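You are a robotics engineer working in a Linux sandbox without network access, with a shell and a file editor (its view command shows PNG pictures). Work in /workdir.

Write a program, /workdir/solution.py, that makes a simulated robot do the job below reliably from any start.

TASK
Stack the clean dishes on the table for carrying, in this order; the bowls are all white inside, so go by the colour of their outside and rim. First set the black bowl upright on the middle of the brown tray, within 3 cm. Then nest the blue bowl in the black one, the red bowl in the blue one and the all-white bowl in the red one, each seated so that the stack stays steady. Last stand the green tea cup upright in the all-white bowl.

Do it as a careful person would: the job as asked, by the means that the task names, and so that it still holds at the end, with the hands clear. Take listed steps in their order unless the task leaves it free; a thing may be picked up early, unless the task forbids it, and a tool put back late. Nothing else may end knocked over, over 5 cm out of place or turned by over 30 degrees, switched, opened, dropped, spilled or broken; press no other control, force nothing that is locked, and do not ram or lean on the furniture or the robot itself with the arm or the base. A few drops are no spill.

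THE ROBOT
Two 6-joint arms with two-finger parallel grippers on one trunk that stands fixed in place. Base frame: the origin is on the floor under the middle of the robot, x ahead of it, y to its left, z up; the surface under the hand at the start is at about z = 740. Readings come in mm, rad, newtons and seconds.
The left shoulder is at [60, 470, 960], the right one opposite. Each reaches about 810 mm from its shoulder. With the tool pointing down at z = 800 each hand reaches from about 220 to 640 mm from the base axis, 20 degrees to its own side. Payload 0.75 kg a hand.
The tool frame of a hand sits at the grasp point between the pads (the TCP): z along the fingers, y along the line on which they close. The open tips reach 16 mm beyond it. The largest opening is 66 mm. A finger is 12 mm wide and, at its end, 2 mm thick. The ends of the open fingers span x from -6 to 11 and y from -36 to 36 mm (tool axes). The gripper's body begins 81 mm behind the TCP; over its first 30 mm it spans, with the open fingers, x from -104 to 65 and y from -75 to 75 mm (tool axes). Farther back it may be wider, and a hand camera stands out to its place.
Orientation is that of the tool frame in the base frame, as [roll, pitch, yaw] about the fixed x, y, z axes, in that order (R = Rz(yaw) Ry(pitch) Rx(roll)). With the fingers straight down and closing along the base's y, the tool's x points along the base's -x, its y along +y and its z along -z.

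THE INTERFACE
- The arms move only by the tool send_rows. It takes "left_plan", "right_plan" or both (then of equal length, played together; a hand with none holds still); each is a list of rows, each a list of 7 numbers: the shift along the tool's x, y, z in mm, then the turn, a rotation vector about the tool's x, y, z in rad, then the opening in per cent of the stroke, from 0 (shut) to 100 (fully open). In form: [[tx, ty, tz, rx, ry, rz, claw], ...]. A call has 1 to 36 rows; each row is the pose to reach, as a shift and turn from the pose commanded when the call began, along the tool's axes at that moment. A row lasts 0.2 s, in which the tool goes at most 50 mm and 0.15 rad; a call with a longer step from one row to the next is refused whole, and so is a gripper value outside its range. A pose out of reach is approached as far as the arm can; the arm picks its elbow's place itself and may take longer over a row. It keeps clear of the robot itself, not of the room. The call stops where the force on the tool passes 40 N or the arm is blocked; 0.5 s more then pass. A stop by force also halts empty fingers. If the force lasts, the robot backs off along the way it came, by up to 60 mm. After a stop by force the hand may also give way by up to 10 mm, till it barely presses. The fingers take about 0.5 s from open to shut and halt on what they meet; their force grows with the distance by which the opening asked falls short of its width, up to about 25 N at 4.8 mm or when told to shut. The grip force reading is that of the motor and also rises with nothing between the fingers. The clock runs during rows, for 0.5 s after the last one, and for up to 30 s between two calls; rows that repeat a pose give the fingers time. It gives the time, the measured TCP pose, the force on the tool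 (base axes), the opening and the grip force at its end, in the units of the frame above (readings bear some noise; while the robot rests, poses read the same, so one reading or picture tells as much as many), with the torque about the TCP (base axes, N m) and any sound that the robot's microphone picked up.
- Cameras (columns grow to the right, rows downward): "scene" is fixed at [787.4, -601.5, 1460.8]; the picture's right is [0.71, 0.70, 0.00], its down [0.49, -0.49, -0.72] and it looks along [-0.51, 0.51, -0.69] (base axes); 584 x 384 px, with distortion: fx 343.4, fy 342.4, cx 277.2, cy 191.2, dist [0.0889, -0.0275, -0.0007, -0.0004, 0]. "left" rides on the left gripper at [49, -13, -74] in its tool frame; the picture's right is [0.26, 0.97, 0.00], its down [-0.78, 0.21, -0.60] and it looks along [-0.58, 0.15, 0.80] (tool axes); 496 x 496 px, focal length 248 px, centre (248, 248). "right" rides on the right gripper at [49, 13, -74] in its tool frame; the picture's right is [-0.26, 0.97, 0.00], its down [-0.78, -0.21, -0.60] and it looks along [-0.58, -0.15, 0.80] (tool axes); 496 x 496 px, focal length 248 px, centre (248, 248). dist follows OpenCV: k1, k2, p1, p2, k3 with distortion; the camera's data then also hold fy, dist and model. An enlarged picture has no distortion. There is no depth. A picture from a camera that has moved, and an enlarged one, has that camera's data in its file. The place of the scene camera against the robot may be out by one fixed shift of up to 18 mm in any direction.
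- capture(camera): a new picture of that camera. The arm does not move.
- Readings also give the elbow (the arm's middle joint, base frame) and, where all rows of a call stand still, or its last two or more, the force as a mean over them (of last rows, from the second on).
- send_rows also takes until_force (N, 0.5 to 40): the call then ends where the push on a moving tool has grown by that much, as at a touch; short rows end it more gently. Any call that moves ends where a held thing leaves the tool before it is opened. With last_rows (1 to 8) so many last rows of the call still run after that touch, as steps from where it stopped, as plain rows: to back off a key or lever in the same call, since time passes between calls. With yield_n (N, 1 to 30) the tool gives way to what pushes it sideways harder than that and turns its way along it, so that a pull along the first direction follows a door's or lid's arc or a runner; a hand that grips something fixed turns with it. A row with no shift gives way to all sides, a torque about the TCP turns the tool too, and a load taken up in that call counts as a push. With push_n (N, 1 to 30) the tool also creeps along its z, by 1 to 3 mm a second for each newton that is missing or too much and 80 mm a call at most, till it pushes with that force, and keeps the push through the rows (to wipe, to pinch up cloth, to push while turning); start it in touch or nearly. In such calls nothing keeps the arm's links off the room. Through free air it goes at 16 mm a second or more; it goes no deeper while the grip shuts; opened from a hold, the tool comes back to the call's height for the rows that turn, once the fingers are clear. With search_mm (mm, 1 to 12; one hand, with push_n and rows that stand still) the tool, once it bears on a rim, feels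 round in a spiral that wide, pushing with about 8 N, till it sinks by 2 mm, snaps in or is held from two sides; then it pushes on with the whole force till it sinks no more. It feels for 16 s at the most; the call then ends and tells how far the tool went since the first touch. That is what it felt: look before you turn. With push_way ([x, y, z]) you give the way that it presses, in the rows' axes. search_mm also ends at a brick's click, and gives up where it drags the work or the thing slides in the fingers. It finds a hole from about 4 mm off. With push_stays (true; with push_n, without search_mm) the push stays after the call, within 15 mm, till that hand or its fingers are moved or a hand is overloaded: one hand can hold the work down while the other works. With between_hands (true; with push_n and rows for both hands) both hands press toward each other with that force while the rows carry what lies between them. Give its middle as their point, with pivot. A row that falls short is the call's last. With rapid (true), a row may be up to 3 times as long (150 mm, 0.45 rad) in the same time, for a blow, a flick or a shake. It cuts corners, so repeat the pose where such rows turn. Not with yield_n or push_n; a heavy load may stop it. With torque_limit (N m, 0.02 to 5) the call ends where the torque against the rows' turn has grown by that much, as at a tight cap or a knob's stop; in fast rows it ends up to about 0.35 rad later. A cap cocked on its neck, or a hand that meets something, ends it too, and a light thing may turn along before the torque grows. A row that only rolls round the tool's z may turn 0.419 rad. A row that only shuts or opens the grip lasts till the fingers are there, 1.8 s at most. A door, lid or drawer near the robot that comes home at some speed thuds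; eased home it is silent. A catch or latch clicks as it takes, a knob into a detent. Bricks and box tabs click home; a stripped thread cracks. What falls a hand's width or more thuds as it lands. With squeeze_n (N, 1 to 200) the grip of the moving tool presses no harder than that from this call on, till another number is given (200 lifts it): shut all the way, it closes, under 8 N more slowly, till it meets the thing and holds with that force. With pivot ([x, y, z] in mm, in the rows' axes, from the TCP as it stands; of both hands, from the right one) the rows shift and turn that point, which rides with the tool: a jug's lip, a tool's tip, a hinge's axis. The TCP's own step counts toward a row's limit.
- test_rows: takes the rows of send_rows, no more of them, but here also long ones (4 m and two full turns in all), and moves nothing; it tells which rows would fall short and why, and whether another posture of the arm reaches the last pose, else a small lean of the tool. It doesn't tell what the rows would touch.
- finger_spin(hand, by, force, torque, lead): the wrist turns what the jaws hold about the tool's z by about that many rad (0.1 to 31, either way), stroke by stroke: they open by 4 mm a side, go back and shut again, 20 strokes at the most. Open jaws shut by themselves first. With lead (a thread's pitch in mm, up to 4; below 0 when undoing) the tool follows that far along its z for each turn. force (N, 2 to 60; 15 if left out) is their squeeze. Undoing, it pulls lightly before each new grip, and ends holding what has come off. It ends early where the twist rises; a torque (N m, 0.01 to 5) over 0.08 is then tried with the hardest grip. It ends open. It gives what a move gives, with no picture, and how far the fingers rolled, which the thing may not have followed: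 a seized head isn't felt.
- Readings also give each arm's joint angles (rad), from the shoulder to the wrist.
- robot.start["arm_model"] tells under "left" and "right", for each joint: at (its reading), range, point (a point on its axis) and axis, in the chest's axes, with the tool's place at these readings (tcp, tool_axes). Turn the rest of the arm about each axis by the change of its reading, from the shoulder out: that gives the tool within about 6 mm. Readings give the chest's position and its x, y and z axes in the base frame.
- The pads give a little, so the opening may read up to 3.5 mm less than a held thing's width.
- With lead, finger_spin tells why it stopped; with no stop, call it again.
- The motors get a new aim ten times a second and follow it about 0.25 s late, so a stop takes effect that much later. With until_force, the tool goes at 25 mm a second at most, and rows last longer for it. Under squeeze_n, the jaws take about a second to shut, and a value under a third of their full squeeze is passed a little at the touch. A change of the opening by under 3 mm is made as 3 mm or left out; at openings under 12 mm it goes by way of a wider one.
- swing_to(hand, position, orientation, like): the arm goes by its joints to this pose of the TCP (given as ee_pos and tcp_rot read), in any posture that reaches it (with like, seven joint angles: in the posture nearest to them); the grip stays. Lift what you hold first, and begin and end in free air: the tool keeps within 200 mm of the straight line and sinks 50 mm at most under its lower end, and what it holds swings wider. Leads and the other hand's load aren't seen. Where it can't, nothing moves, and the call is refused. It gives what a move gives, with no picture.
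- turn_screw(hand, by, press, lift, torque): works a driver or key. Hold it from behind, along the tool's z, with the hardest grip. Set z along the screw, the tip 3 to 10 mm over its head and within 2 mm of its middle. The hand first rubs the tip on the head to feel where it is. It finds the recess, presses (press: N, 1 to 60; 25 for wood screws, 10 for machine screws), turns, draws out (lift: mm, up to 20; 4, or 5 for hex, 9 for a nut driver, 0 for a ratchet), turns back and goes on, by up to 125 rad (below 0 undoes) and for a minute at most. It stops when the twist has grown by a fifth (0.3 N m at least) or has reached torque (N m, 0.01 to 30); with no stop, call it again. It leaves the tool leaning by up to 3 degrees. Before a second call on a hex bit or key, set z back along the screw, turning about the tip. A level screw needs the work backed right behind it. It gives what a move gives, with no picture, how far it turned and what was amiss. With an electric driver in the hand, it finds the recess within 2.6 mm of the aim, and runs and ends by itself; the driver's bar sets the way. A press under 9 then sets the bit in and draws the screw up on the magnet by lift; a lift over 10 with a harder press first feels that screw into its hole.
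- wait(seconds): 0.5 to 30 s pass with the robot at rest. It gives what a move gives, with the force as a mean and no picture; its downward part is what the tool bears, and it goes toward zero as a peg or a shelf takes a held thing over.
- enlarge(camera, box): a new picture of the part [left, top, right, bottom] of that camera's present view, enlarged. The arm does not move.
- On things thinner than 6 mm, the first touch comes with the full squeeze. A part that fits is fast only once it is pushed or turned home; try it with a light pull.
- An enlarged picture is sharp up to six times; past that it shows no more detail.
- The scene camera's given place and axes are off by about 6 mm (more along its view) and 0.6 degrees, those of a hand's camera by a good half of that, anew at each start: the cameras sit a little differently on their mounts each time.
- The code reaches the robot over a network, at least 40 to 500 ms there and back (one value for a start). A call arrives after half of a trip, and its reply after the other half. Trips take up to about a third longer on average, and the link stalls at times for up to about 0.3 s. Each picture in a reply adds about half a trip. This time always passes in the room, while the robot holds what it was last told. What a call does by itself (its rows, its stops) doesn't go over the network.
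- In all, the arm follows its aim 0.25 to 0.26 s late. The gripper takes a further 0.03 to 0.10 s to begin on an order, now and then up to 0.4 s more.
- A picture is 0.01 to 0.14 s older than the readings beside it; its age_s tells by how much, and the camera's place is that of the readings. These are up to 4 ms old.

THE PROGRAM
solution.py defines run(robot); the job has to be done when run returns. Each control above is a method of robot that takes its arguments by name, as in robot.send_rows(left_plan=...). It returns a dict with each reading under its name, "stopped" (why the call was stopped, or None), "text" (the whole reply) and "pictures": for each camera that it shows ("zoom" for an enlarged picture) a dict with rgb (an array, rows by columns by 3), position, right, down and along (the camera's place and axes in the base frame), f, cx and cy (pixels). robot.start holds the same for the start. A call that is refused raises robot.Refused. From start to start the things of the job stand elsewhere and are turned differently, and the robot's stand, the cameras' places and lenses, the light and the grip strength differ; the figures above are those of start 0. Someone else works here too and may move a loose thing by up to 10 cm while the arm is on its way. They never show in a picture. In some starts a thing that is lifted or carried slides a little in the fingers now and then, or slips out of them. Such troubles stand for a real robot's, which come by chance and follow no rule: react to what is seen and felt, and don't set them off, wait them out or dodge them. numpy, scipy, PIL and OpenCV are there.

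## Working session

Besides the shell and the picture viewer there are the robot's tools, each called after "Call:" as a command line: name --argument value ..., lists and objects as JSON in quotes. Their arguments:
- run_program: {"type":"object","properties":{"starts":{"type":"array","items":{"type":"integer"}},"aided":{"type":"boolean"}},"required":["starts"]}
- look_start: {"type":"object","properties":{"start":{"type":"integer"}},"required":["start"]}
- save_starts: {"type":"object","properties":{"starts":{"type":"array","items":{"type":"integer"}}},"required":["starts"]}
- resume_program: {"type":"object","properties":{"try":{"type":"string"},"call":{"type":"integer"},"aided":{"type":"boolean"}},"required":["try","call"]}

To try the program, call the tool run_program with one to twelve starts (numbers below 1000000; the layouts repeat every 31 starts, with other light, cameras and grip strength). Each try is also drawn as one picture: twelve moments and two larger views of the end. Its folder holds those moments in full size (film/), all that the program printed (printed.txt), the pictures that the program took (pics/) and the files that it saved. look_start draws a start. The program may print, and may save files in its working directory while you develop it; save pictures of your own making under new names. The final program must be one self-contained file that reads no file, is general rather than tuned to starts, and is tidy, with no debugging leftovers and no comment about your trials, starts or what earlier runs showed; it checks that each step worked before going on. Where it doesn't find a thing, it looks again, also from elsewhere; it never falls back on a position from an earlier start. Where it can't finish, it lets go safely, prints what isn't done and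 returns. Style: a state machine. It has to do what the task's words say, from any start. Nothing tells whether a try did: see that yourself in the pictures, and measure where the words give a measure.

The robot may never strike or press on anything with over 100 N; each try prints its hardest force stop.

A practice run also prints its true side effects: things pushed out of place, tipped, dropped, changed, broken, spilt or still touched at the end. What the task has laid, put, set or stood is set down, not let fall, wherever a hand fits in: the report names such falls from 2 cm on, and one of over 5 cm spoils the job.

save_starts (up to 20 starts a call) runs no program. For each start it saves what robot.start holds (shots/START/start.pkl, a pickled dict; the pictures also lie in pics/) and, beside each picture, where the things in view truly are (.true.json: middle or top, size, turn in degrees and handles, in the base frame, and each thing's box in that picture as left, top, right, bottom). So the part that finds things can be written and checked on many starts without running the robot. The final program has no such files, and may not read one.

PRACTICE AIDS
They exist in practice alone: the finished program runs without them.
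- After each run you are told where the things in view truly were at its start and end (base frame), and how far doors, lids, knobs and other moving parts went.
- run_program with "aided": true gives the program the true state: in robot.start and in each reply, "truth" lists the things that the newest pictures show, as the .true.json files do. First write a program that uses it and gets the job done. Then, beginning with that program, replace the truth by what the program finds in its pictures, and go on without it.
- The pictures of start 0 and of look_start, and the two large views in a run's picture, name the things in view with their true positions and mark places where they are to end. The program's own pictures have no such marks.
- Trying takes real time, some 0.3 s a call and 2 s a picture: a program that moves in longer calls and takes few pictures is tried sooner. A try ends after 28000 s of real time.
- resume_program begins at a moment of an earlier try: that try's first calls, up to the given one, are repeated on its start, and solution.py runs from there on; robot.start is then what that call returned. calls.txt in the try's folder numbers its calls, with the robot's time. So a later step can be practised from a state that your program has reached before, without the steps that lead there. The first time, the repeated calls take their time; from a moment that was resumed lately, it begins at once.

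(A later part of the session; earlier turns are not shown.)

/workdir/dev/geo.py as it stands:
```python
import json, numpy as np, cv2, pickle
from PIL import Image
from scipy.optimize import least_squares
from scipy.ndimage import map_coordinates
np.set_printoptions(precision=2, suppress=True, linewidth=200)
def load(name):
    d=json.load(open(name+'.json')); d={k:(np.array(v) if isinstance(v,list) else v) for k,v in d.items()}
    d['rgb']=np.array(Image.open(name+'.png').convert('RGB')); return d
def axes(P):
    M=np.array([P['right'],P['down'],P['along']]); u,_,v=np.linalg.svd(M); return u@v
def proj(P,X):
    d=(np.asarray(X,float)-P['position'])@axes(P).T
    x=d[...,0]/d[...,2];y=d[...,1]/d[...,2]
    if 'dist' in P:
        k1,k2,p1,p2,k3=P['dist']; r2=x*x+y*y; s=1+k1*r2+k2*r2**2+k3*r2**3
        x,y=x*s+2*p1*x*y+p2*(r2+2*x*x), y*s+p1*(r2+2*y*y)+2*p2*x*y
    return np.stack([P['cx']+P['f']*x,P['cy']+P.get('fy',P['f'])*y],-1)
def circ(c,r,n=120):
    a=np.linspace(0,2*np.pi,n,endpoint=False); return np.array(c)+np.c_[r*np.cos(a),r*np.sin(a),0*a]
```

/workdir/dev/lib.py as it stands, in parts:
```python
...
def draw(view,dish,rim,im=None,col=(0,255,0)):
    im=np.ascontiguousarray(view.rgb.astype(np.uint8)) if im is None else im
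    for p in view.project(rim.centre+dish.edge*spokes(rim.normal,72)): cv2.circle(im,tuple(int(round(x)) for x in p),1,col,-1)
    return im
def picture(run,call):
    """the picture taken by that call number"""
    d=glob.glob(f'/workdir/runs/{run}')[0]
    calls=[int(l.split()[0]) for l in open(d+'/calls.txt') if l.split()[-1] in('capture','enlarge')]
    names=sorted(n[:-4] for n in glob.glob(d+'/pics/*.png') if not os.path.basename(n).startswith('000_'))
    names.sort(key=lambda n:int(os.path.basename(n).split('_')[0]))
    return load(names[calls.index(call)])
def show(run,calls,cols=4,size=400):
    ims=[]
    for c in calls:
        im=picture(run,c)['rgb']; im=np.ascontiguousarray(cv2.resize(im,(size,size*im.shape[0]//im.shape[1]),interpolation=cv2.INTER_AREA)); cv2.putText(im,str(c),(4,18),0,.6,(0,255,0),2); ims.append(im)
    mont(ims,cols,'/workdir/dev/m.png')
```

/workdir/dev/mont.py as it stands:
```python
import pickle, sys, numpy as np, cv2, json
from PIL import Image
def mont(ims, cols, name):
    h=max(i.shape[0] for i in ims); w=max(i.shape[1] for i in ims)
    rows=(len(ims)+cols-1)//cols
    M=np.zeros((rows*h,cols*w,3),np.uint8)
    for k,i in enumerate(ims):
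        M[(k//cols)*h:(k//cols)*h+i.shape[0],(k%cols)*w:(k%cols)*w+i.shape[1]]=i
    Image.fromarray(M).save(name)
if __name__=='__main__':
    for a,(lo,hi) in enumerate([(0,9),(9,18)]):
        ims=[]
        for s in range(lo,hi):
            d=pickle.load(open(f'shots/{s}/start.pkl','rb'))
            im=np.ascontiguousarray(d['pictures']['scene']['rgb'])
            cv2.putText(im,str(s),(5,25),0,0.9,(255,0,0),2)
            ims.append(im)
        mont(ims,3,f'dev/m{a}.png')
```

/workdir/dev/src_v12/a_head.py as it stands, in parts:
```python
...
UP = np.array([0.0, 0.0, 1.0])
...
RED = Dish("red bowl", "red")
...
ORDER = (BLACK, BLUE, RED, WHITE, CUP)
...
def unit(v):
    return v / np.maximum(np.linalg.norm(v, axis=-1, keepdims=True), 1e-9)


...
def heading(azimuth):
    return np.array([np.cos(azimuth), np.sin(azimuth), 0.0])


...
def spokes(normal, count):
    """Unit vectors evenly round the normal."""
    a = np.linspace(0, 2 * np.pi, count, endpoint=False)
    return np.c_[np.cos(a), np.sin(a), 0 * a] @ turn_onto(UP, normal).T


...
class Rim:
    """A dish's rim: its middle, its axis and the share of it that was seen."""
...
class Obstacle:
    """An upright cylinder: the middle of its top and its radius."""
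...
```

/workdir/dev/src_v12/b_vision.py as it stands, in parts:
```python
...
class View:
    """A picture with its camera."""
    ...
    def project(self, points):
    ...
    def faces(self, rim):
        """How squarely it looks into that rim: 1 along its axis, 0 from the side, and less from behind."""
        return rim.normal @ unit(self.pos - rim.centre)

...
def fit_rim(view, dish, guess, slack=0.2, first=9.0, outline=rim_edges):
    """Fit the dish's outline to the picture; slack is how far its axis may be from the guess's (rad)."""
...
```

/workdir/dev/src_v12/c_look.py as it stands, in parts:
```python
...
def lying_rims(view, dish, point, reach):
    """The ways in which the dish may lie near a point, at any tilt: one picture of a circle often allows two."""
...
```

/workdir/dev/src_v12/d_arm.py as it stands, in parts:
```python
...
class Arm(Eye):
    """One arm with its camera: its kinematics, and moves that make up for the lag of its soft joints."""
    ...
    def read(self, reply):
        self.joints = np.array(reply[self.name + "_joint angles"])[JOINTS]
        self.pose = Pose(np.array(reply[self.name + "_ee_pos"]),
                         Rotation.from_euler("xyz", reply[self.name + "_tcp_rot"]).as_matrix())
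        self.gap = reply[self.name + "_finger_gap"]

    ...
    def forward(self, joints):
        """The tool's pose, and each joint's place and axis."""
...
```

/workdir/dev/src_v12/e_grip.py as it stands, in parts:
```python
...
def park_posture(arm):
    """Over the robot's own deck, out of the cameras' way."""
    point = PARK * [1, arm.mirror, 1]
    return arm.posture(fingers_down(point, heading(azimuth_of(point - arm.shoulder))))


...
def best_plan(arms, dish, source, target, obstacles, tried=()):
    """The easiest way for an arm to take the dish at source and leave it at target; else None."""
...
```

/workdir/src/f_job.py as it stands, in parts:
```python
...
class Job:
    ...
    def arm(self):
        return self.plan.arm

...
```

View /workdir/runs/052_start1018/film.png

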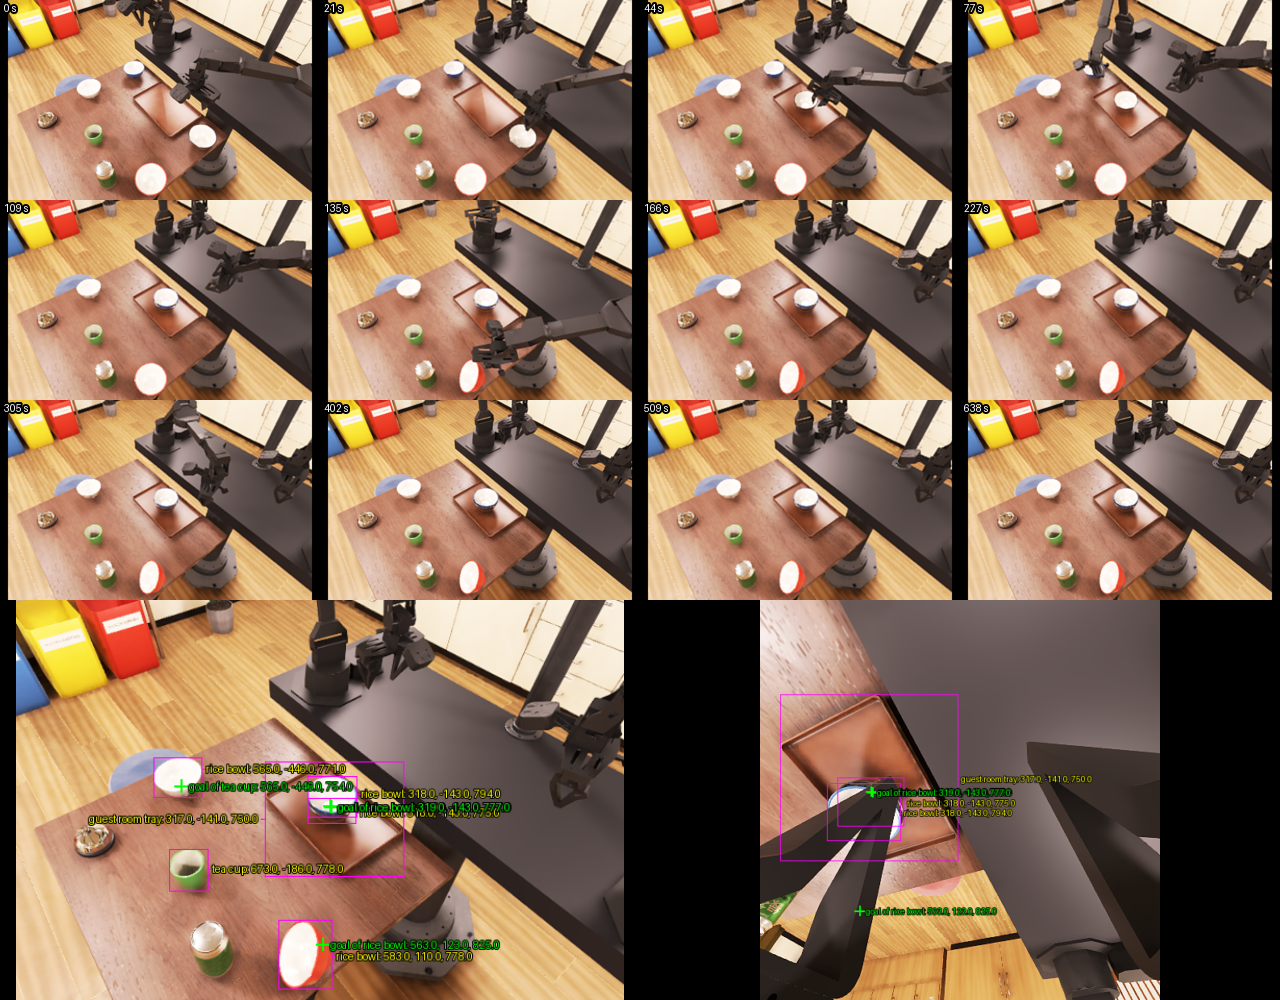

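```bash
cd /workdir && cat dev/lib.py; sed -n 80,290p runs/052_start1018/calls.txt | cut -c1-110; ls runs/052_start1018 runs/052_start1018/film
```

```text
import sys, os
sys.path.insert(0,'/workdir/dev')
from geo import load
from mont import mont
from PIL import Image
import pickle, json, glob
for f in ('a_head','b_vision','c_look','d_arm','e_grip'):
    exec(compile(open(f'/workdir/src/{f}.py').read(),f,'exec'))
np.set_printoptions(precision=2, suppress=True, linewidth=200)
def draw(view,dish,rim,im=None,col=(0,255,0)):
    im=np.ascontiguousarray(view.rgb.astype(np.uint8)) if im is None else im
    for p in view.project(rim.centre+dish.edge*spokes(rim.normal,72)): cv2.circle(im,tuple(int(round(x)) for x in p),1,col,-1)
    return im
def picture(run,call):
    """the picture taken by that call number"""
    d=glob.glob(f'/workdir/runs/{run}')[0]
    calls=[int(l.split()[0]) for l in open(d+'/calls.txt') if l.split()[-1] in('capture','enlarge')]
    names=sorted(n[:-4] for n in glob.glob(d+'/pics/*.png') if not os.path.basename(n).startswith('000_'))
    names.sort(key=lambda n:int(os.path.basename(n).split('_')[0]))
    return load(names[calls.index(call)])
def show(run,calls,cols=4,size=400):
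    ims=[]
    for c in calls:
        im=picture(run,c)['rgb']; im=np.ascontiguousarray(cv2.resize(im,(size,size*im.shape[0]//im.shape[1]),interpolation=cv2.INTER_AREA)); cv2.putText(im,str(c),(4,18),0,.6,(0,255,0),2); ims.append(im)
    mont(ims,cols,'/workdir/dev/m.png')
80 102.5 s send_rows
81 104.7 s send_rows
82 108.7 s send_rows
83 108.7 s enlarge
84 112.1 s send_rows
85 112.2 s capture
86 112.7 s enlarge
87 113.0 s enlarge
88 113.4 s enlarge
89 114.2 s enlarge
90 114.7 s enlarge
91 114.9 s enlarge
92 119.1 s send_rows
93 119.1 s capture
94 119.6 s enlarge
95 124.4 s send_rows
96 124.4 s capture
97 127.4 s send_rows
98 127.5 s capture
99 129.3 s send_rows
100 129.3 s capture
101 131.3 s send_rows
102 132.9 s send_rows
103 133.0 s capture
104 135.2 s send_rows
105 137.4 s send_rows
106 139.4 s send_rows
107 142.6 s send_rows
108 147.2 s send_rows
109 147.2 s capture
110 147.8 s enlarge
111 148.4 s enlarge
112 148.8 s enlarge
113 149.1 s enlarge
114 149.8 s enlarge
115 150.5 s enlarge
116 151.2 s enlarge
117 152.2 s enlarge
118 152.8 s enlarge
119 153.1 s enlarge
120 153.4 s capture
121 153.6 s enlarge
122 158.1 s send_rows
123 158.2 s capture
124 158.4 s enlarge
125 166.4 s send_rows
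126 170.0 s send_rows
127 170.1 s capture
128 170.3 s enlarge
129 178.7 s send_rows
130 182.3 s send_rows
131 182.3 s capture
132 182.5 s enlarge
133 190.2 s send_rows
134 195.8 s send_rows
135 195.9 s capture
136 196.1 s enlarge
137 206.5 s send_rows
138 206.6 s capture
139 206.8 s enlarge
140 215.3 s send_rows
141 215.4 s capture
142 215.5 s enlarge
143 227.5 s send_rows
144 228.2 s send_rows
145 236.0 s send_rows
146 236.8 s send_rows
147 236.9 s capture
148 237.1 s enlarge
149 247.5 s send_rows
150 247.5 s capture
151 247.7 s enlarge
152 256.1 s send_rows
153 256.2 s capture
154 256.4 s enlarge
155 264.3 s send_rows
156 269.2 s send_rows
157 269.3 s capture
158 269.5 s enlarge
159 277.8 s send_rows
160 277.9 s capture
161 278.0 s enlarge
162 288.2 s send_rows
163 288.2 s capture
164 288.4 s enlarge
165 297.8 s send_rows
166 304.6 s send_rows
167 304.7 s capture
168 304.9 s enlarge
169 314.1 s send_rows
170 314.2 s capture
171 314.4 s enlarge
172 323.9 s send_rows
173 324.0 s capture
174 324.1 s enlarge
175 332.0 s send_rows
176 336.6 s send_rows
177 336.7 s capture
178 336.9 s enlarge
179 344.6 s send_rows
180 344.7 s capture
181 344.8 s enlarge
182 353.6 s send_rows
183 353.6 s capture
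184 353.8 s enlarge
185 365.5 s send_rows
186 373.3 s send_rows
187 373.4 s capture
188 373.5 s enlarge
189 380.2 s send_rows
190 380.2 s capture
191 380.4 s enlarge
192 388.4 s send_rows
193 388.4 s capture
194 388.6 s enlarge
195 395.7 s send_rows
196 395.8 s capture
197 396.3 s enlarge
198 396.9 s enlarge
199 397.3 s enlarge
200 397.6 s enlarge
201 398.2 s enlarge
202 398.8 s enlarge
203 399.5 s enlarge
204 400.5 s enlarge
205 401.1 s enlarge
206 401.4 s enlarge
207 401.7 s capture
208 401.9 s enlarge
209 406.4 s send_rows
210 406.4 s capture
211 406.6 s enlarge
212 414.4 s send_rows
213 418.0 s send_rows
214 418.1 s capture
215 418.2 s enlarge
216 425.6 s send_rows
217 429.4 s send_rows
218 429.4 s capture
219 429.6 s enlarge
220 436.2 s send_rows
221 442.1 s send_rows
222 442.1 s capture
223 442.3 s enlarge
224 452.1 s send_rows
225 452.2 s capture
226 452.4 s enlarge
227 461.0 s send_rows
228 461.1 s capture
229 461.2 s enlarge
230 472.6 s send_rows
231 473.4 s send_rows
232 481.2 s send_rows
233 482.1 s send_rows
234 482.1 s capture
235 482.3 s enlarge
236 492.2 s send_rows
237 492.3 s capture
238 492.4 s enlarge
239 500.7 s send_rows
240 500.8 s capture
241 500.9 s enlarge
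242 508.8 s send_rows
243 513.8 s send_rows
244 513.9 s capture
245 514.0 s enlarge
246 522.1 s send_rows
247 522.1 s capture
248 522.3 s enlarge
249 531.8 s send_rows
250 531.9 s capture
251 532.0 s enlarge
252 541.1 s send_rows
253 547.9 s send_rows
254 548.0 s capture
255 548.1 s enlarge
256 557.6 s send_rows
257 557.6 s capture
258 557.8 s enlarge
259 567.3 s send_rows
260 567.4 s capture
261 567.5 s enlarge
262 575.3 s send_rows
263 579.9 s send_rows
264 579.9 s capture
265 580.1 s enlarge
266 587.7 s send_rows
267 587.8 s capture
268 587.9 s enlarge
269 596.2 s send_rows
270 596.2 s capture
271 596.4 s enlarge
272 608.0 s send_rows
273 615.6 s send_rows
274 615.7 s capture
275 615.8 s enlarge
276 622.4 s send_rows
277 622.5 s capture
278 622.7 s enlarge
279 630.7 s send_rows
280 630.8 s capture
281 630.9 s enlarge
282 638.0 s send_rows
runs/052_start1018:
calls.txt
film
film.png
pics
printed.txt
solution.py

runs/052_start1018/film:
00_0s.png
01_21s.png
02_44s.png
03_77s.png
04_109s.png
05_135s.png
06_166s.png
07_227s.png
08_305s.png
09_402s.png
10_509s.png
11_638s.png
```

```bash
cd /workdir && cat > dev/t1018.py <<'EOF'
exec(open('/workdir/dev/lib.py').read())
show('052_start1018',[96,98,100,103,109,121,124,128,132,136,139,142],4,330)
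EOF
python dev/t1018.py
```

```text
(no output)
```

View /workdir/dev/m.png

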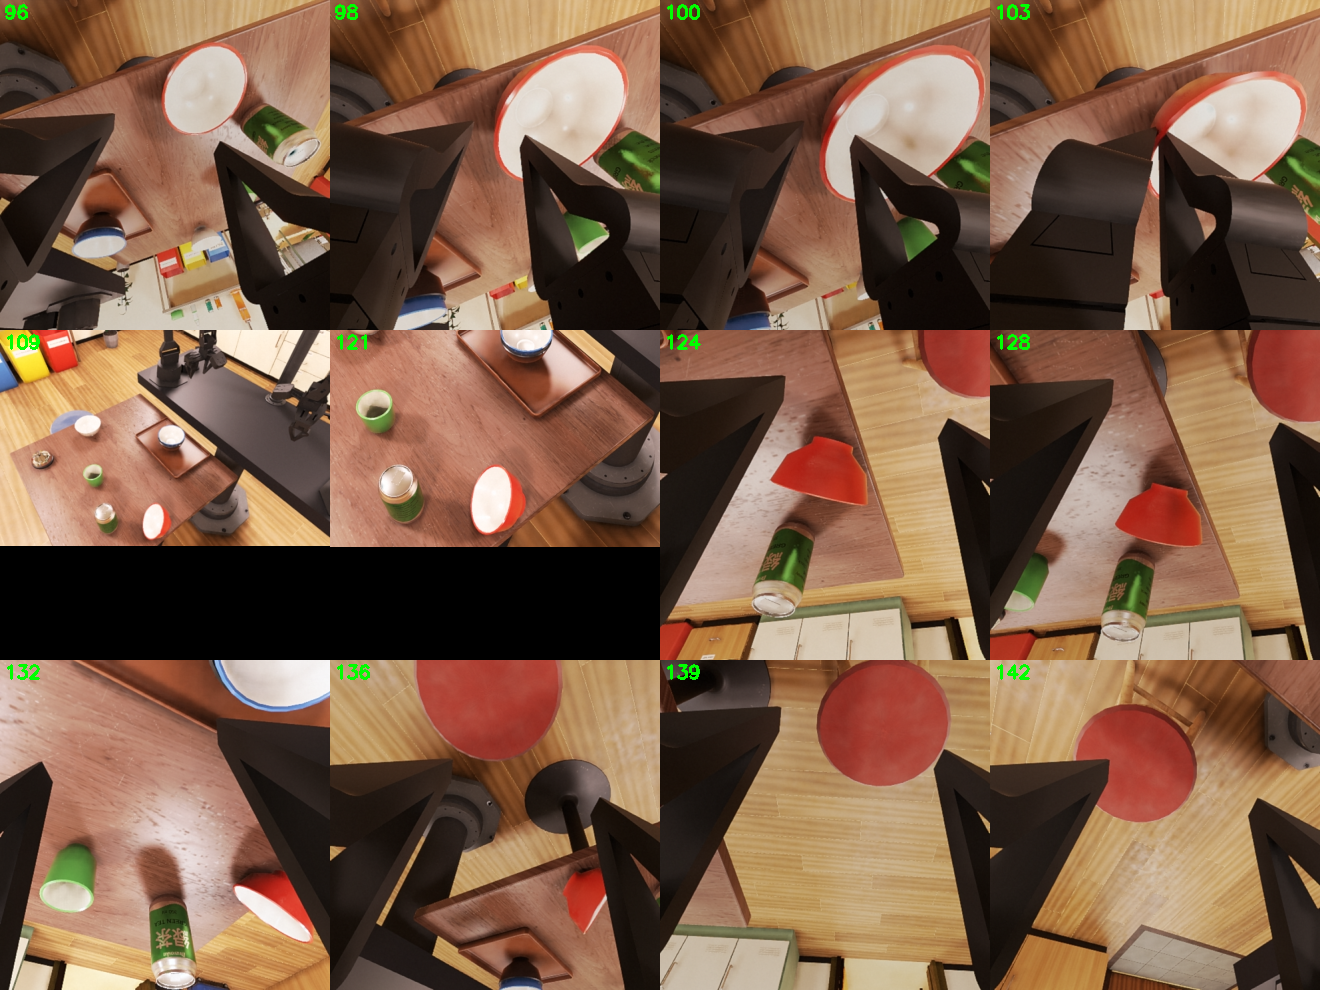

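```bash
cd /workdir && cat > dev/t1018.py <<'EOF'
exec(open('/workdir/dev/lib.py').read())
for c in (121,208):
    v=View(picture('052_start1018',c))
    rims=lying_rims(v,RED,np.array([580.,110,800]),140)
    im=np.ascontiguousarray(v.rgb.clip(0,255).astype(np.uint8))
    for r,col in zip(rims,((0,255,0),(0,0,255))):
        low=r.centre[2]-RED.height*np.cos(r.tilt)-RED.foot*np.sin(r.tilt)
        print(c,r.centre,r.normal,round(r.tilt,2),r.seen,'lowest',low, 'faces', v.faces(r))
        draw(v,RED,r,im,col)
        for p in v.project(r.centre-RED.height*r.normal+RED.foot*spokes(r.normal,36)): cv2.circle(im,tuple(int(round(x)) for x in p),1,col,-1)
    Image.fromarray(im).resize((1168,768)).save('dev/m.png')
EOF
python dev/t1018.py; ls dev; grep -l "tilt" runs/*/trace.txt | wc -l
```

```text
121 [606.76  95.88 808.7 ] [ 0.65 -0.42  0.63] 0.89 0.9097222222222222 lowest 751.2066322569539 faces 0.5988391840631164
121 [604.67  98.64 809.01] [-0.4   0.78  0.49] 1.06 0.9444444444444444 lowest 757.6340589030186 faces 0.5966388842874356
208 [606.75  95.86 808.62] [ 0.65 -0.42  0.63] 0.89 0.9097222222222222 lowest 751.1326823410237 faces 0.5989700306308965
208 [604.67  98.65 809.05] [-0.4   0.78  0.49] 1.06 0.9444444444444444 lowest 757.6553894959068 faces 0.5967133725934983
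appr.npy
body.pkl
build.sh
clean_v8.py
col2.pkl
colours.pkl
cs0.pkl
cs1.pkl
exp1.py
final_v12.py
fing.py
fric.py
gap.py
geo.py
h1.py
kin.py
lagrows.npy
lib.py
lint.py
m.png
m0.png
m1.png
m2.png
mishap.py
mishap2.py
mont.py
old_side.py
prof.py
reg.py
reg_A.npy
reg_B.npy
reg_old.npy
res.py
samples.pkl
src_v1
src_v10
src_v11
src_v12
src_v2
src_v3
src_v4
src_v5
src_v6
src_v7
src_v8
src_v9
sub.py
t1.py
t10.py
t1018.py
t11.py
t12.py
t13.py
t14.py
t15.py
t16.py
t17.py
t18.py
t19.py
t2.py
t20.py
t21.py
t22.py
t23.py
t24.py
t25.py
t26.py
t27.py
t28.py
t29.py
t3.py
t30.py
t31.py
t32.py
t33.py
t34.py
t35.py
t36.py
t37.py
t38.py
t39.py
t4.py
t40.py
t41.py
t42.py
t43.py
t44.py
t45.py
t46.py
t47.py
t48.py
t49.py
t5.py
t50.py
t51.py
t52.py
t53.py
t54.py
t55.py
t56.py
t57.py
t58.py
t59.py
t6.py
t60.py
t61.py
t62.py
t63.py
t64.py
t65.py
t7.py
t8.py
t82.py
t83.py
t84.py
t85.py
t86.py
t9.py
trace.py
trays.pkl
ts.npy
187
```

View /workdir/dev/m.png

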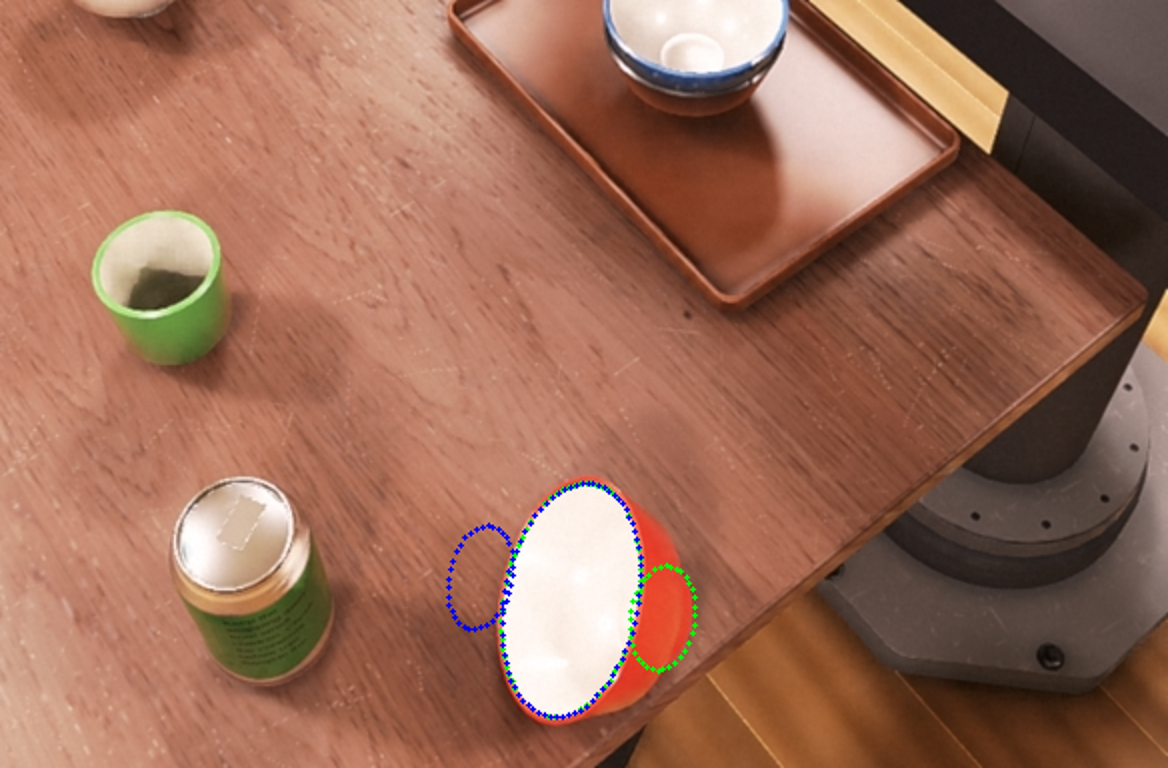

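```bash
cd /workdir && cat dev/prof.py | head -40; cat dev/res.py; cat dev/mishap2.py; cat dev/trace.py; cat dev/geo.py; ls shots | head -50
```

```text
import sys; sys.path.insert(0,'dev')
from geo import *
def ray(P,uv):
    uv=np.asarray(uv,float)
    d=np.c_[(uv[:,0]-P['cx'])/P['f'],(uv[:,1]-P['cy'])/P['f'],np.ones(len(uv))]@axes(P); return d
def fitplane(P,uv,z):
    d=ray(P,uv); X=P['position']+d*((z-P['position'][2])/d[:,2])[:,None]
    r=least_squares(lambda p:np.hypot(X[:,0]-p[0],X[:,1]-p[1])-p[2],[*X[:,:2].mean(0),50],loss='soft_l1',f_scale=.3)
    return r.x,np.std(r.fun)
for n,z in (('001',801),('003',801),('002',801),('004',801)):
    P=load(f'runs/003_start7/pics/{n}_zoom'); m=(P['rgb'].min(2)>165).astype(np.uint8)
    m=cv2.morphologyEx(m,cv2.MORPH_OPEN,np.ones((5,5)))
    c=max(cv2.findContours(m,cv2.RETR_EXTERNAL,cv2.CHAIN_APPROX_NONE)[0],key=cv2.contourArea)[:,0]
    print(n,fitplane(P,c,z))
P=load('runs/003_start7/pics/003_zoom'); m=(P['rgb'].min(2)>165).astype(np.uint8)
m=cv2.morphologyEx(m,cv2.MORPH_OPEN,np.ones((5,5)))
c=max(cv2.findContours(m,cv2.RETR_EXTERNAL,cv2.CHAIN_APPROX_NONE)[0],key=cv2.contourArea)[:,0]
(x,y,r),_=fitplane(P,c,801)
im=cv2.resize(P['rgb'],None,fx=4,fy=4,interpolation=cv2.INTER_CUBIC); im=np.clip(255*(im/255.)**0.7,0,255).astype(np.uint8)
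for rr,zz in [(58,60.5),(52,38),(42,21),(24,8),(23,0)]:
    for u in proj(P,circ([x,y,740+zz],rr,200)): cv2.circle(im,(int((u[0]+.5)*4),int((u[1]+.5)*4)),1,(0,255,255),-1)
a=im[320:1160,500:1600]
P=load('runs/003_start7/pics/005_zoom')
im=cv2.resize(P['rgb'],None,fx=3,fy=3,interpolation=cv2.INTER_CUBIC); im=np.clip(255*(im/255.)**0.7,0,255).astype(np.uint8)
(x,y,r),s=fitplane(P,[(170,110),(250,65),(358,130),(290,181),(200,158),(320,82),(185,82)],815);print(x,y,r,s)
for rr,zz in [(35,75),(31.5,75),(33,22),(25,7),(22,0)]:
    for u in proj(P,circ([x,y,740+zz],rr,200)): cv2.circle(im,(int((u[0]+.5)*3),int((u[1]+.5)*3)),1,(0,255,255),-1)
b=im[150:990,420:1150]
Image.fromarray(np.hstack([a,b])).save('dev/m.png')
RESUME=(82,76,-5.2,[359.,60.,805.],1)
def HOOK(job,log):
    job.fallen={BLUE}; job.shaken=True; job.dish=BLUE; job.loose={BLUE:Rim(np.array([370.,59,800]),UP)}

def HOOK(job,log):
    """practice: let one dish (by start) fall near the end of its carry or halfway"""
    rng=np.random.default_rng(); aim=job.aim; carry=job.carry; done=set()
    victims={ORDER[i] for i in rng.choice(5,2,replace=False,p=[.1,.2,.2,.2,.3])}
    glide=Arm.glide
    def c2():
        if job.dish in victims and job.dish not in done:
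            done.add(job.dish); share=rng.uniform(.3,1.0)
            def g(a,poses,opening=None,free=True):
                Arm.glide=glide; n=max(int(len(poses)*share),1); send=a.send
                def s2(commands,opening):
                    a.send=send
                    P=[a.forward(a.command)[0]]+[a.forward(c)[0] for c in commands]
                    if len(commands)>34: send(commands[:-20],opening); commands=commands[-20:]; P=P[-21:]
                    st=P[0].inverse(); rows=[[*(st@p).pos,*turn_vector((st@p).rot),0] for p in P[1:]]
                    for r in rows[-5:]: r[6]=22
                    try: rep=a.robot.send_rows(**{a.name+'_plan':np.round(rows,5).tolist()})
                    except job.robot.Refused: send(commands,opening); a.set_fingers(15)
                    else: a.read(rep); a.command=np.array(commands[-1]) if not rep['stopped'] else a.slack_command()
                a.send=s2; glide(a,poses[:n],free=False); a.set_fingers(0)
                log('   MISHAP',job.dish.colour,share,job.in_hand().centre); print('MISHAP',job.dish.colour,round(share,2))
                raise Stopped('practice mishap')
            Arm.glide=g
        return carry()
    job.carry=c2


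np.set_printoptions(precision=1, suppress=True, linewidth=200)
def HOOK(job,log): pass
RESUME=None
def run(robot):
    import time, sys
    L=open('trace.txt','w'); FL=open('forces.txt','w'); last={'n':0,'t':0,'truth':None}
    def log(*a): print(*a,file=L,flush=True)
    def deg(a): return round(float(np.degrees(a)),1)
    def brief(t): return f"{np.array(t['centre']).astype(int)}t{t['tilt']}y{t['yaw']:.0f}"
    class Tap:
        start=robot.start if RESUME is None else __import__('pickle').load(open(f'/workdir/shots/{RESUME[0]}/start.pkl','rb')); Refused=robot.Refused
        def __getattr__(s,n):
            def f(**k):
                last['n']+=1; r=getattr(robot,n)(**k); last['t']=r.get('t',last['t'])
                if r.get('truth'): last['truth']=r['truth']
                if r.get('stopped'): log('   !! stopped',last['n'],r['stopped'],'|',r['text'][:0].replace('\n',' / '))
                for key in r:
                    if 'sound' in key and r[key]: log('   !! sound',r[key])
                if n=='send_rows': last['F']={h:np.array(r[h+'_force']) for h in('left','right')}
                if n=='send_rows':
                    h=list(k)[0][:-5]; print(last['n'],h,*r[h+'_force'],*np.array(r[h+'_joint angles'])[JOINTS],r[h+'_finger_gap'],len(k[h+'_plan']),file=FL,flush=True)
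                return r
            return f
    def true(p):
        if not last['truth']: return ''
        T=[t for t in last['truth'] if t['name'] in('rice bowl','tea cup') and apart(np.array(t['centre']),p)<80]
        return 'TRUE '+' '.join(brief(t) for t in sorted(T,key=lambda t:-t['centre'][2])[:2])
    g=globals()
    def traced(fr,view,dish,near,reach,*a,**k):
        r=fr(view,dish,near,reach,*a,**k); who=sys._getframe(2).f_code.co_name
        if who=='find_dishes' and r is None: return r
        x=''
        if r is not None and who in('straddle','clasp'): x='togo %s'%(job.arm.pose.inverse()@job.plan.take.pose(dish,r)).pos
        if r is not None and who=='feel_dish': h=r.through(job.arm.pose.inverse()); x='gap %.1f bite %.1f %s %s'%(job.arm.gap,float((h.centre-TIP)@h.normal),h.centre,h.normal*57.3)
        if r is not None and who in('sight','check'): a_,s_,t_=r.offset_from(job.goal); x='above %.1f aside %s tilt %.1f F %s'%(a_,s_[:2],deg(t_),last['F'][job.arm.name])
        log('   #%d %s %s'%(last['n'],who,dish.colour),'NONE' if r is None else '%s d%s n%.1f s%.2f'%(r.centre.round(),(r.centre-near.centre).round(),deg(angle_between(r.normal,UP)),r.seen),x,true((r or near).centre))
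        return r
    for nm in('find_rim','follow_rim'): g[nm]=lambda *a,_f=g[nm],**k:traced(_f,*a,**k)
    lr=g['lying_rims']
    def lying(view,dish,point,reach):
        t0=time.time(); R=lr(view,dish,point,reach); log('   #%d lying %s at %s'%(last['n'],dish.colour,point.round()),['%s n%s s%.2f'%(r.centre.round(),(r.normal*100).round(),r.seen) for r in R],'%.1fs'%(time.time()-t0),true(R[0].centre if R else point)); return R
    g['lying_rims']=lying
    LG=open('lags.txt','w'); fo=Arm.follow
    def follow(a,way,opening=None,free=True):
        b=a.joints.copy(); fo(a,way,opening,free)
        print(last['n'],a.mirror,int(free),int(a.holds),*np.round(np.r_[b,way[-1],a.joints,a.command,way[-1]-way[max(len(way)-5,0)]],4),file=LG,flush=True)
    Arm.follow=follow
    job=Job(Tap())
    if RESUME:
        s_,n_,shift,top,count=(*RESUME,4)[:5]; last['n']=n_
        for a in job.arms: a.read(robot.start); a.command=a.slack_command()
        T=__import__('json').load(open(f'/workdir/shots/{s_}/pics/000_scene.true.json'))['things']; T=[t for t in T if 'tray' not in t['name']]
        job.homes={d:np.array(t['centre']) for d,t in zip(ORDER,T)}; job.scene.shift=shift*UP; job.loose[CUP]=Rim(job.homes[CUP],UP)
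        job.stack=[Rim(np.array(top)-k*17*UP,UP) for k in range(count)[::-1]]
    HOOK(job,log); log('offsets',[a.camera_offset for a in job.arms])
    sb=job.setback
    def setback(reason,then,weight=1): log('   SETBACK',reason); print('setback @%d %s: %s'%(last['n'],job.dish.colour,reason[:150])); return sb(reason,then,weight)
    job.setback=setback
    def wrap(name):
        f=getattr(job,name)
        def w():
            log('%s #%d t%.0f'%(name.upper(),last['n'],last['t'])); r=f()
            if name=='choose' and job.plan: p=job.plan; log('   ',job.dish.colour,p.arm.name,'az %.0f/%.0f f%d p%.2f c%.1f'%(deg(p.take.azimuth),deg(p.leave.azimuth),p.take.facing,p.take.pitch,p.cost),'tray',job.tray.centre,'cans',[c.top for c in job.cans],'shift',job.scene.shift)
            if name in('set_down','pinch'): log('   F',last['F'][job.arm.name],'gap',job.arm.gap,'z',job.arm.pose.pos[2])
            return r
        setattr(job,name,w)
    for name in 'reconsider clasp lay_down step_aside survey search choose watch reach straddle pinch lift carry aim lower set_down release check recover lay_aside let_go finish report'.split(): wrap(name)
    job.run()
    if last['truth']: log('END',[t['name'][-4:]+brief(t) for t in last['truth']])
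import json, numpy as np, cv2, pickle
from PIL import Image
from scipy.optimize import least_squares
from scipy.ndimage import map_coordinates
np.set_printoptions(precision=2, suppress=True, linewidth=200)
def load(name):
    d=json.load(open(name+'.json')); d={k:(np.array(v) if isinstance(v,list) else v) for k,v in d.items()}
    d['rgb']=np.array(Image.open(name+'.png').convert('RGB')); return d
def axes(P):
    M=np.array([P['right'],P['down'],P['along']]); u,_,v=np.linalg.svd(M); return u@v
def proj(P,X):
    d=(np.asarray(X,float)-P['position'])@axes(P).T
    x=d[...,0]/d[...,2];y=d[...,1]/d[...,2]
    if 'dist' in P:
        k1,k2,p1,p2,k3=P['dist']; r2=x*x+y*y; s=1+k1*r2+k2*r2**2+k3*r2**3
        x,y=x*s+2*p1*x*y+p2*(r2+2*x*x), y*s+p1*(r2+2*y*y)+2*p2*x*y
    return np.stack([P['cx']+P['f']*x,P['cy']+P.get('fy',P['f'])*y],-1)
def circ(c,r,n=120):
    a=np.linspace(0,2*np.pi,n,endpoint=False); return np.array(c)+np.c_[r*np.cos(a),r*np.sin(a),0*a]
0
1
10
100
101
102
103
104
105
106
107
108
109
11
110
111
112
12
13
133
14
15
156
16
169
17
172
18
187
19
199
2
20
21
22
23
24
25
26
27
28
29
3
30
31
32
33
34
35
36
```

```bash
cd /workdir && cat dev/t86.py | head -40; grep -l best_plan dev/t*.py
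```

```text
"""carry heights on the 31 layouts, by the planner alone"""
exec(open('dev/lib.py').read())
import sys, multiprocessing as mp
if len(sys.argv)>1: exec(open(f'dev/{sys.argv[1]}/e_grip.py').read())
def one(s):
    class R: start=pickle.load(open(f'shots/{s}/start.pkl','rb'))
    arms=[]; arms+=[Arm(R,n,arms) for n in('left','right')]
    T=json.load(open(f'shots/{s}/pics/000_scene.true.json'))['things']
    tray=[t for t in T if 'tray' in t['name']][0]; D=[t for t in T if t['name'] in('rice bowl','tea cup')]
    if len(D)<5: return []
    loose={d:Rim(at_height(np.array(t['centre'],float),TABLE_Z+d.height),UP) for d,t in zip(ORDER,D)}
    cans=green_cans(View(R.start['pictures']['scene']),loose[CUP]); stack=[]; out=[]
    for d in ORDER:
        for a in arms: a.joints=park_posture(a); a.pose=a.forward(a.joints)[0]; a.opening=66
        src=loose.pop(d); seat=stack[-1].shifted(d.seat*UP) if stack else Rim(at_height(np.array(tray['centre'],float),805),UP)
        obs=cans+[Obstacle(r.centre,k.outer) for k,r in (loose|dict(zip(ORDER,stack))).items()]
        p=best_plan(arms,d,src,seat,obs); a=p.arm
        pose=p.take.pose(d,src); held=src.through(pose.inverse()); a.joints=a.posture_near(pose.shifted(22*UP)); a.pose=a.forward(a.joints)[0]
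        over=at_height(seat.centre,carry_height(d,seat.centre,obs))
        P=carry_path(a,d,held,seat,a.posture_near(p.leave.pose(d,Rim(over,UP))),obs)
        C=np.array([held.through(q).centre for q in P]); h=C[:,2]-d.height-TABLE_Z
        room=min(max(apart(o.top,c)-o.radius-d.outer,c[2]-d.height-o.top[2]) for c in C for o in obs)
        out.append((s,d.colour,len(h),h.mean(),h.max(),np.mean(h>120),room,min(clearance(q,obs) for q in P),p.cost,h[-1]))
        stack.append(seat)
    return out
if __name__=='__main__':
    with mp.Pool(2) as p: R=sum(p.map(one,range(31)),[])
    for c in ('black','blue','red','white','green'):
        V=np.array([r[2:] for r in R if r[1]==c],float); print(c,len(V),'rows %.0f mean h %.0f max h'%(V[:,0].mean(),V[:,1].mean()),np.percentile(V[:,2],[50,80,100]).round(),'share>120 %.2f'%V[:,3].mean(),'dish room',np.percentile(V[:,4],[0,10]).round(),'hand room',np.percentile(V[:,5],[0,10]).round(),'cost %.2f'%V[:,6].mean(),'end',np.percentile(V[:,7],[50,100]).round())
dev/t24.py
dev/t25.py
dev/t26.py
dev/t33.py
dev/t39.py
dev/t40.py
dev/t45.py
dev/t51.py
dev/t52.py
dev/t61.py
dev/t86.py
dev/t9.py
```

```bash
cd /workdir && cat > dev/t87.py <<'EOF'
"""which lying bowls can be taken, by place and heading"""
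exec(open('dev/lib.py').read())
import multiprocessing as mp
class R: start=pickle.load(open('shots/26/start.pkl','rb'))
arms=[]; arms+=[Arm(R,n,arms) for n in('left','right')]
for a in arms: a.joints=park_posture(a); a.pose=a.forward(a.joints)[0]; a.opening=66
seat=Rim(np.array([318.,-143,841]),UP)
obs=[Obstacle(np.array([720.,0,862]),45),Obstacle(np.array([318.,-143,824]),58),Obstacle(np.array([673.,-186,815]),35)]
n=unit(np.array([.65,-.42,.63])); src=Rim(np.array([606.,96,800]),n)
for tgt in (seat,Rim(np.array([324.,100,800]),UP)):
    p=best_plan(arms,RED,src,tgt,obs); print(p and (p.arm.name,p.take,p.leave,p.cost))
def one(xy):
    out=''
    for az in np.arange(12)*np.pi/6:
        n=np.cos(.89)*UP+np.sin(.89)*heading(az); src=Rim(np.r_[xy,778]+30*n,n)
        p=best_plan(arms,RED,src,Rim(np.array([330.,150*np.sign(xy[1]+1),800]),UP),[])
        out+=' %5s'%('-' if p is None else '%.0f'%p.cost)
    return xy,out
with mp.Pool(2) as p:
    for xy,o in p.map(one,[(x,y) for x in (300,400,500,560,600) for y in (0,110,300)]): print(xy,o)
EOF
time python dev/t87.py; grep -h "lying" runs/0[45]*/trace.txt | grep -v green | grep -v "\[\]" | cut -c1-230 | tail -60
```

```text
None
None
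(300, 0)      2     1     2     2     2     1     2     1     3     2     1     1
(300, 110)      1     1     1     2     3     2     1     1     1     1     2     2
(300, 300)      1     1     1     2     3     4     2     1     1     1     1     1
(400, 0)      3     1     2     2     2     1     1     1     2     1     1     2
(400, 110)      2     1     2     2     2     2     1     1     1     2     2     3
(400, 300)      1     1     1     1     2     3     2     1     1     1     1     2
(500, 0)      7     3     2     2     2     2     2     2     2     1     2     3
(500, 110)      4     2     2     2     2     2     2     2     2     3     3     8
(500, 300)      3     2     1     1     2     4     3     2     2     1     4     4
(560, 0)      -     5     3     2     2     3     3     3     2     2     3     6
(560, 110)      7     3     1     2     2     3     3     2     3     5     -     -
(560, 300)      5     3     1     2     2     3     3     2     2     2     5     6
(600, 0)      -     -     4     3     3     4     4     4     3     3     4     -
(600, 110)      -     4     2     2     2     3     3     2     4     9     -     -
(600, 300)      7     4     2     1     2     4     3     3     2     2     7     8
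   #82 lying blue at [327. -83. 800.] ['[ 314. -107.  799.] n[-17.  78.  61.] s0.84'] 0.8s TRUE [ 311 -120  778]t52y131
   #107 lying blue at [360.  70. 822.] ['[314. -25. 814.] n[-25. -30.  92.] s0.85'] 0.7s TRUE [330  -5 781]t24y-166
   #162 lying black at [360.  70. 800.] ['[347.  42. 809.] n[-50. -57.  65.] s0.96'] 3.6s TRUE [368  75 782]t49y147
   #125 lying red at [489. 124. 800.] ['[589. 203. 798.] n[ 78. -13.  62.] s0.94'] 1.7s TRUE [550 200 778]t52y-37
   #91 lying blue at [359.  60. 821.] ['[309. -46. 818.] n[-14. -35.  93.] s0.95'] 0.6s TRUE [324 -24 781]t22y158
   #83 lying blue at [369.  66. 821.] ['[365.  68. 840.] n[ 2. 67. 74.] s0.93'] 0.3s TRUE [345  55 812]t42y150 [347  69 775]t0y-65
   #128 lying blue at [323. -36. 821.] ['[ 248. -134.  802.] n[-61.  50.  62.] s0.60', '[ 250. -138.  805.] n[-41.   9.  91.] s0.58'] 3.6s TRUE [ 258 -153  782]t51y-155
   #131 lying blue at [323. -36. 821.] ['[ 246. -139.  800.] n[-60.  52.  60.] s0.80'] 2.6s TRUE [ 258 -153  782]t51y-155
   #105 lying blue at [393.  43. 823.] ['[ 367. -147.  799.] n[75. 14. 65.] s0.99'] 1.2s TRUE [ 346 -166  778]t49y-72
   #91 lying blue at [359.  60. 822.] ['[309. -45. 819.] n[-15. -35.  92.] s0.94'] 0.3s TRUE [324 -24 781]t22y158
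   #167 lying black at [359.  60. 800.] ['[348.  30. 802.] n[-24. -72.  65.] s0.99'] 4.5s TRUE [359  54 782]t52y-25
   #35 lying black at [336. -12. 800.] ['[380.  13. 800.] n[ 36. -40.  84.] s1.00', '[381.  14. 799.] n[ 71. -32.  62.] s1.00'] 0.2s TRUE [363  14 782]t52y4
   #38 lying black at [380.  13. 800.] ['[393.  12. 795.] n[ 74. -31.  60.] s0.83'] 0.7s TRUE [363  14 782]t52y4
   #98 lying blue at [ 374. -271.  800.] ['[ 375. -344.  806.] n[ 25. -48.  84.] s0.99', '[ 375. -342.  804.] n[59. 65. 48.] s1.00'] 0.4s TRUE [ 370 -324  778]t32y57
   #102 lying blue at [ 375. -344.  806.] ['[ 385. -344.  807.] n[ 21. -43.  88.] s0.88'] 0.6s TRUE [ 370 -324  778]t32y57
   #35 lying black at [302. 178. 800.] ['[308. 186. 802.] n[-22. -76.  62.] s0.94'] 0.3s TRUE [312 214 778]t52y-172
   #143 lying red at [532.  52. 800.] ['[573. 153. 799.] n[-23.  13.  96.] s1.00', '[575. 160. 796.] n[-7. 74. 67.] s1.00'] 0.9s TRUE [571 130 778]t49y-44
   #146 lying red at [532.  52. 800.] ['[568. 173. 796.] n[-7. 74. 67.] s0.61'] 7.5s TRUE [571 130 778]t49y-44
   #103 lying blue at [328.  32. 821.] ['[ 266. -148.  798.] n[-65.  36.  67.] s0.78'] 4.5s TRUE [ 290 -169  778]t49y-74
   #83 lying blue at [ 317. -113.  800.] ['[ 317. -114.  804.] n[26. 74. 62.] s0.84'] 0.3s TRUE [ 304 -128  778]t52y137
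   #175 lying white at [500.  45. 800.] ['[505.  67. 799.] n[ 3. 67. 74.] s0.64'] 3.7s TRUE [517  35 778]t43y131
   #37 lying black at [321. -71. 800.] ['[360.  22. 800.] n[ 6. 75. 66.] s0.94', '[362.  20. 799.] n[87. 12. 47.] s0.92'] 0.3s TRUE [350  -1 782]t49y131
   #40 lying black at [360.  22. 800.] ['[348.  21. 810.] n[35. 60. 72.] s0.94', '[346.  22. 809.] n[ 8. 76. 64.] s0.94'] 0.5s TRUE [350  -1 782]t49y131
   #86 lying blue at [287. -72. 824.] ['[ 305. -180.  812.] n[ -1. -28.  96.] s0.90'] 0.4s TRUE [ 299 -161  780]t17y-131
   #84 lying blue at [308. -31. 820.] ['[ 299. -143.  808.] n[ -5. -36.  93.] s0.91'] 1.1s TRUE [ 305 -143  781]t21y133
   #160 lying black at [308. -31. 800.] ['[310. -69. 800.] n[-11. -78.  62.] s0.94'] 0.3s TRUE [318 -56 782]t52y147
   #292 lying red at [309. -24. 834.] ['[468. -13. 796.] n[79.  3. 62.] s0.93'] 0.7s TRUE [452 -27 778]t52y-150
   #127 lying red at [389. 155. 800.] ['[473. 172. 799.] n[ 51. -24.  83.] s0.94', '[472. 171. 798.] n[ 25. -72.  65.] s0.94'] 0.4s TRUE [458 202 778]t49y-153
   #130 lying red at [473. 172. 799.] ['[467. 187. 794.] n[ 20. -74.  64.] s0.72'] 0.5s TRUE [458 202 778]t49y-153
   #87 lying blue at [358. -25. 800.] ['[ 350. -104.  808.] n[  1. -41.  91.] s0.83'] 0.8s TRUE [ 347 -101  778]t25y162
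   #71 lying black at [400. 124. 800.] ['[343. 203. 790.] n[-60.  49.  63.] s0.62', '[352. 201. 788.] n[89. 16. 42.] s0.65'] 1.7s TRUE [355 183 778]t51y171
   #74 lying black at [400. 124. 800.] ['[347. 196. 800.] n[-18.   1.  98.] s0.95', '[343. 201. 796.] n[-61.  49.  62.] s0.94'] 0.5s TRUE [355 183 778]t51y171
   #97 lying blue at [ 361. -268.  800.] ['[ 394. -255.  801.] n[50. 57. 65.] s1.00', '[ 393. -255.  801.] n[26. 75. 61.] s1.00'] 0.9s TRUE [ 372 -270  778]t49y5
   #101 lying blue at [ 394. -255.  801.] ['[ 378. -250.  799.] n[53. 53. 66.] s0.94', '[ 376. -250.  800.] n[38. 57. 73.] s0.94'] 1.1s TRUE [ 372 -270  778]t49y5
   #74 lying black at [312.  84. 800.] ['[275. 169. 799.] n[-49.  56.  67.] s0.71'] 3.0s TRUE [291 139 782]t52y65
real	1m40.597s
user	3m6.257s
sys	0m0.195s
```

```bash
cd /workdir && cat > dev/t88.py <<'EOF'
"""collect views of lying bowls with both twins"""
exec(open('dev/lib.py').read())
import re, multiprocessing as mp
COL={d.colour:d for d in ORDER}
jobs=[]
for tr in sorted(glob.glob('runs/0[345]*/trace.txt')):
    d=os.path.dirname(tr)
    if not os.path.isdir(d+'/pics') or not os.path.exists(d+'/calls.txt'): continue
    for l in open(tr):
        m=re.match(r"\s+#(\d+) lying (black|blue|red|white) at \[(.*?)\] \['\[(.*?)\].*TRUE \[(.*?)\]t(\d+)",l)
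        if m: jobs.append((d,int(m[1]),m[2],np.array(m[4].split(),float),np.array(m[5].split(),float),int(m[6])))
jobs.append(('runs/052_start1018',121,'red',np.array([606.,96,808]),np.array([583.,110,778]),51))
print(len(jobs))
def one(j):
    d,c,col,p,true,tilt=j
    for cc in (c,c-1,c+1):
        try: P=picture(os.path.basename(d),cc)
        except Exception: continue
        v=View(P); R=lying_rims(v,COL[col],p,100)
        if R:
            b=R[0]; s=unit(v.pos-b.centre); t=fit_rim(v,COL[col],Rim(b.centre,2*(b.normal@s)*s-b.normal),.5)
            return (d,cc,col,true,tilt,P,[(r.centre,r.normal,r.seen) for r in (R if len(R)==2 else [b,t]) if r is not None],len(R))
with mp.Pool(2) as p: R=[r for r in p.map(one,jobs) if r]
pickle.dump(R,open('dev/twins.pkl','wb')); print(len(R))
EOF
time python dev/t88.py
```

```text
69
66
real	0m23.225s
user	0m43.357s
sys	0m0.290s
```

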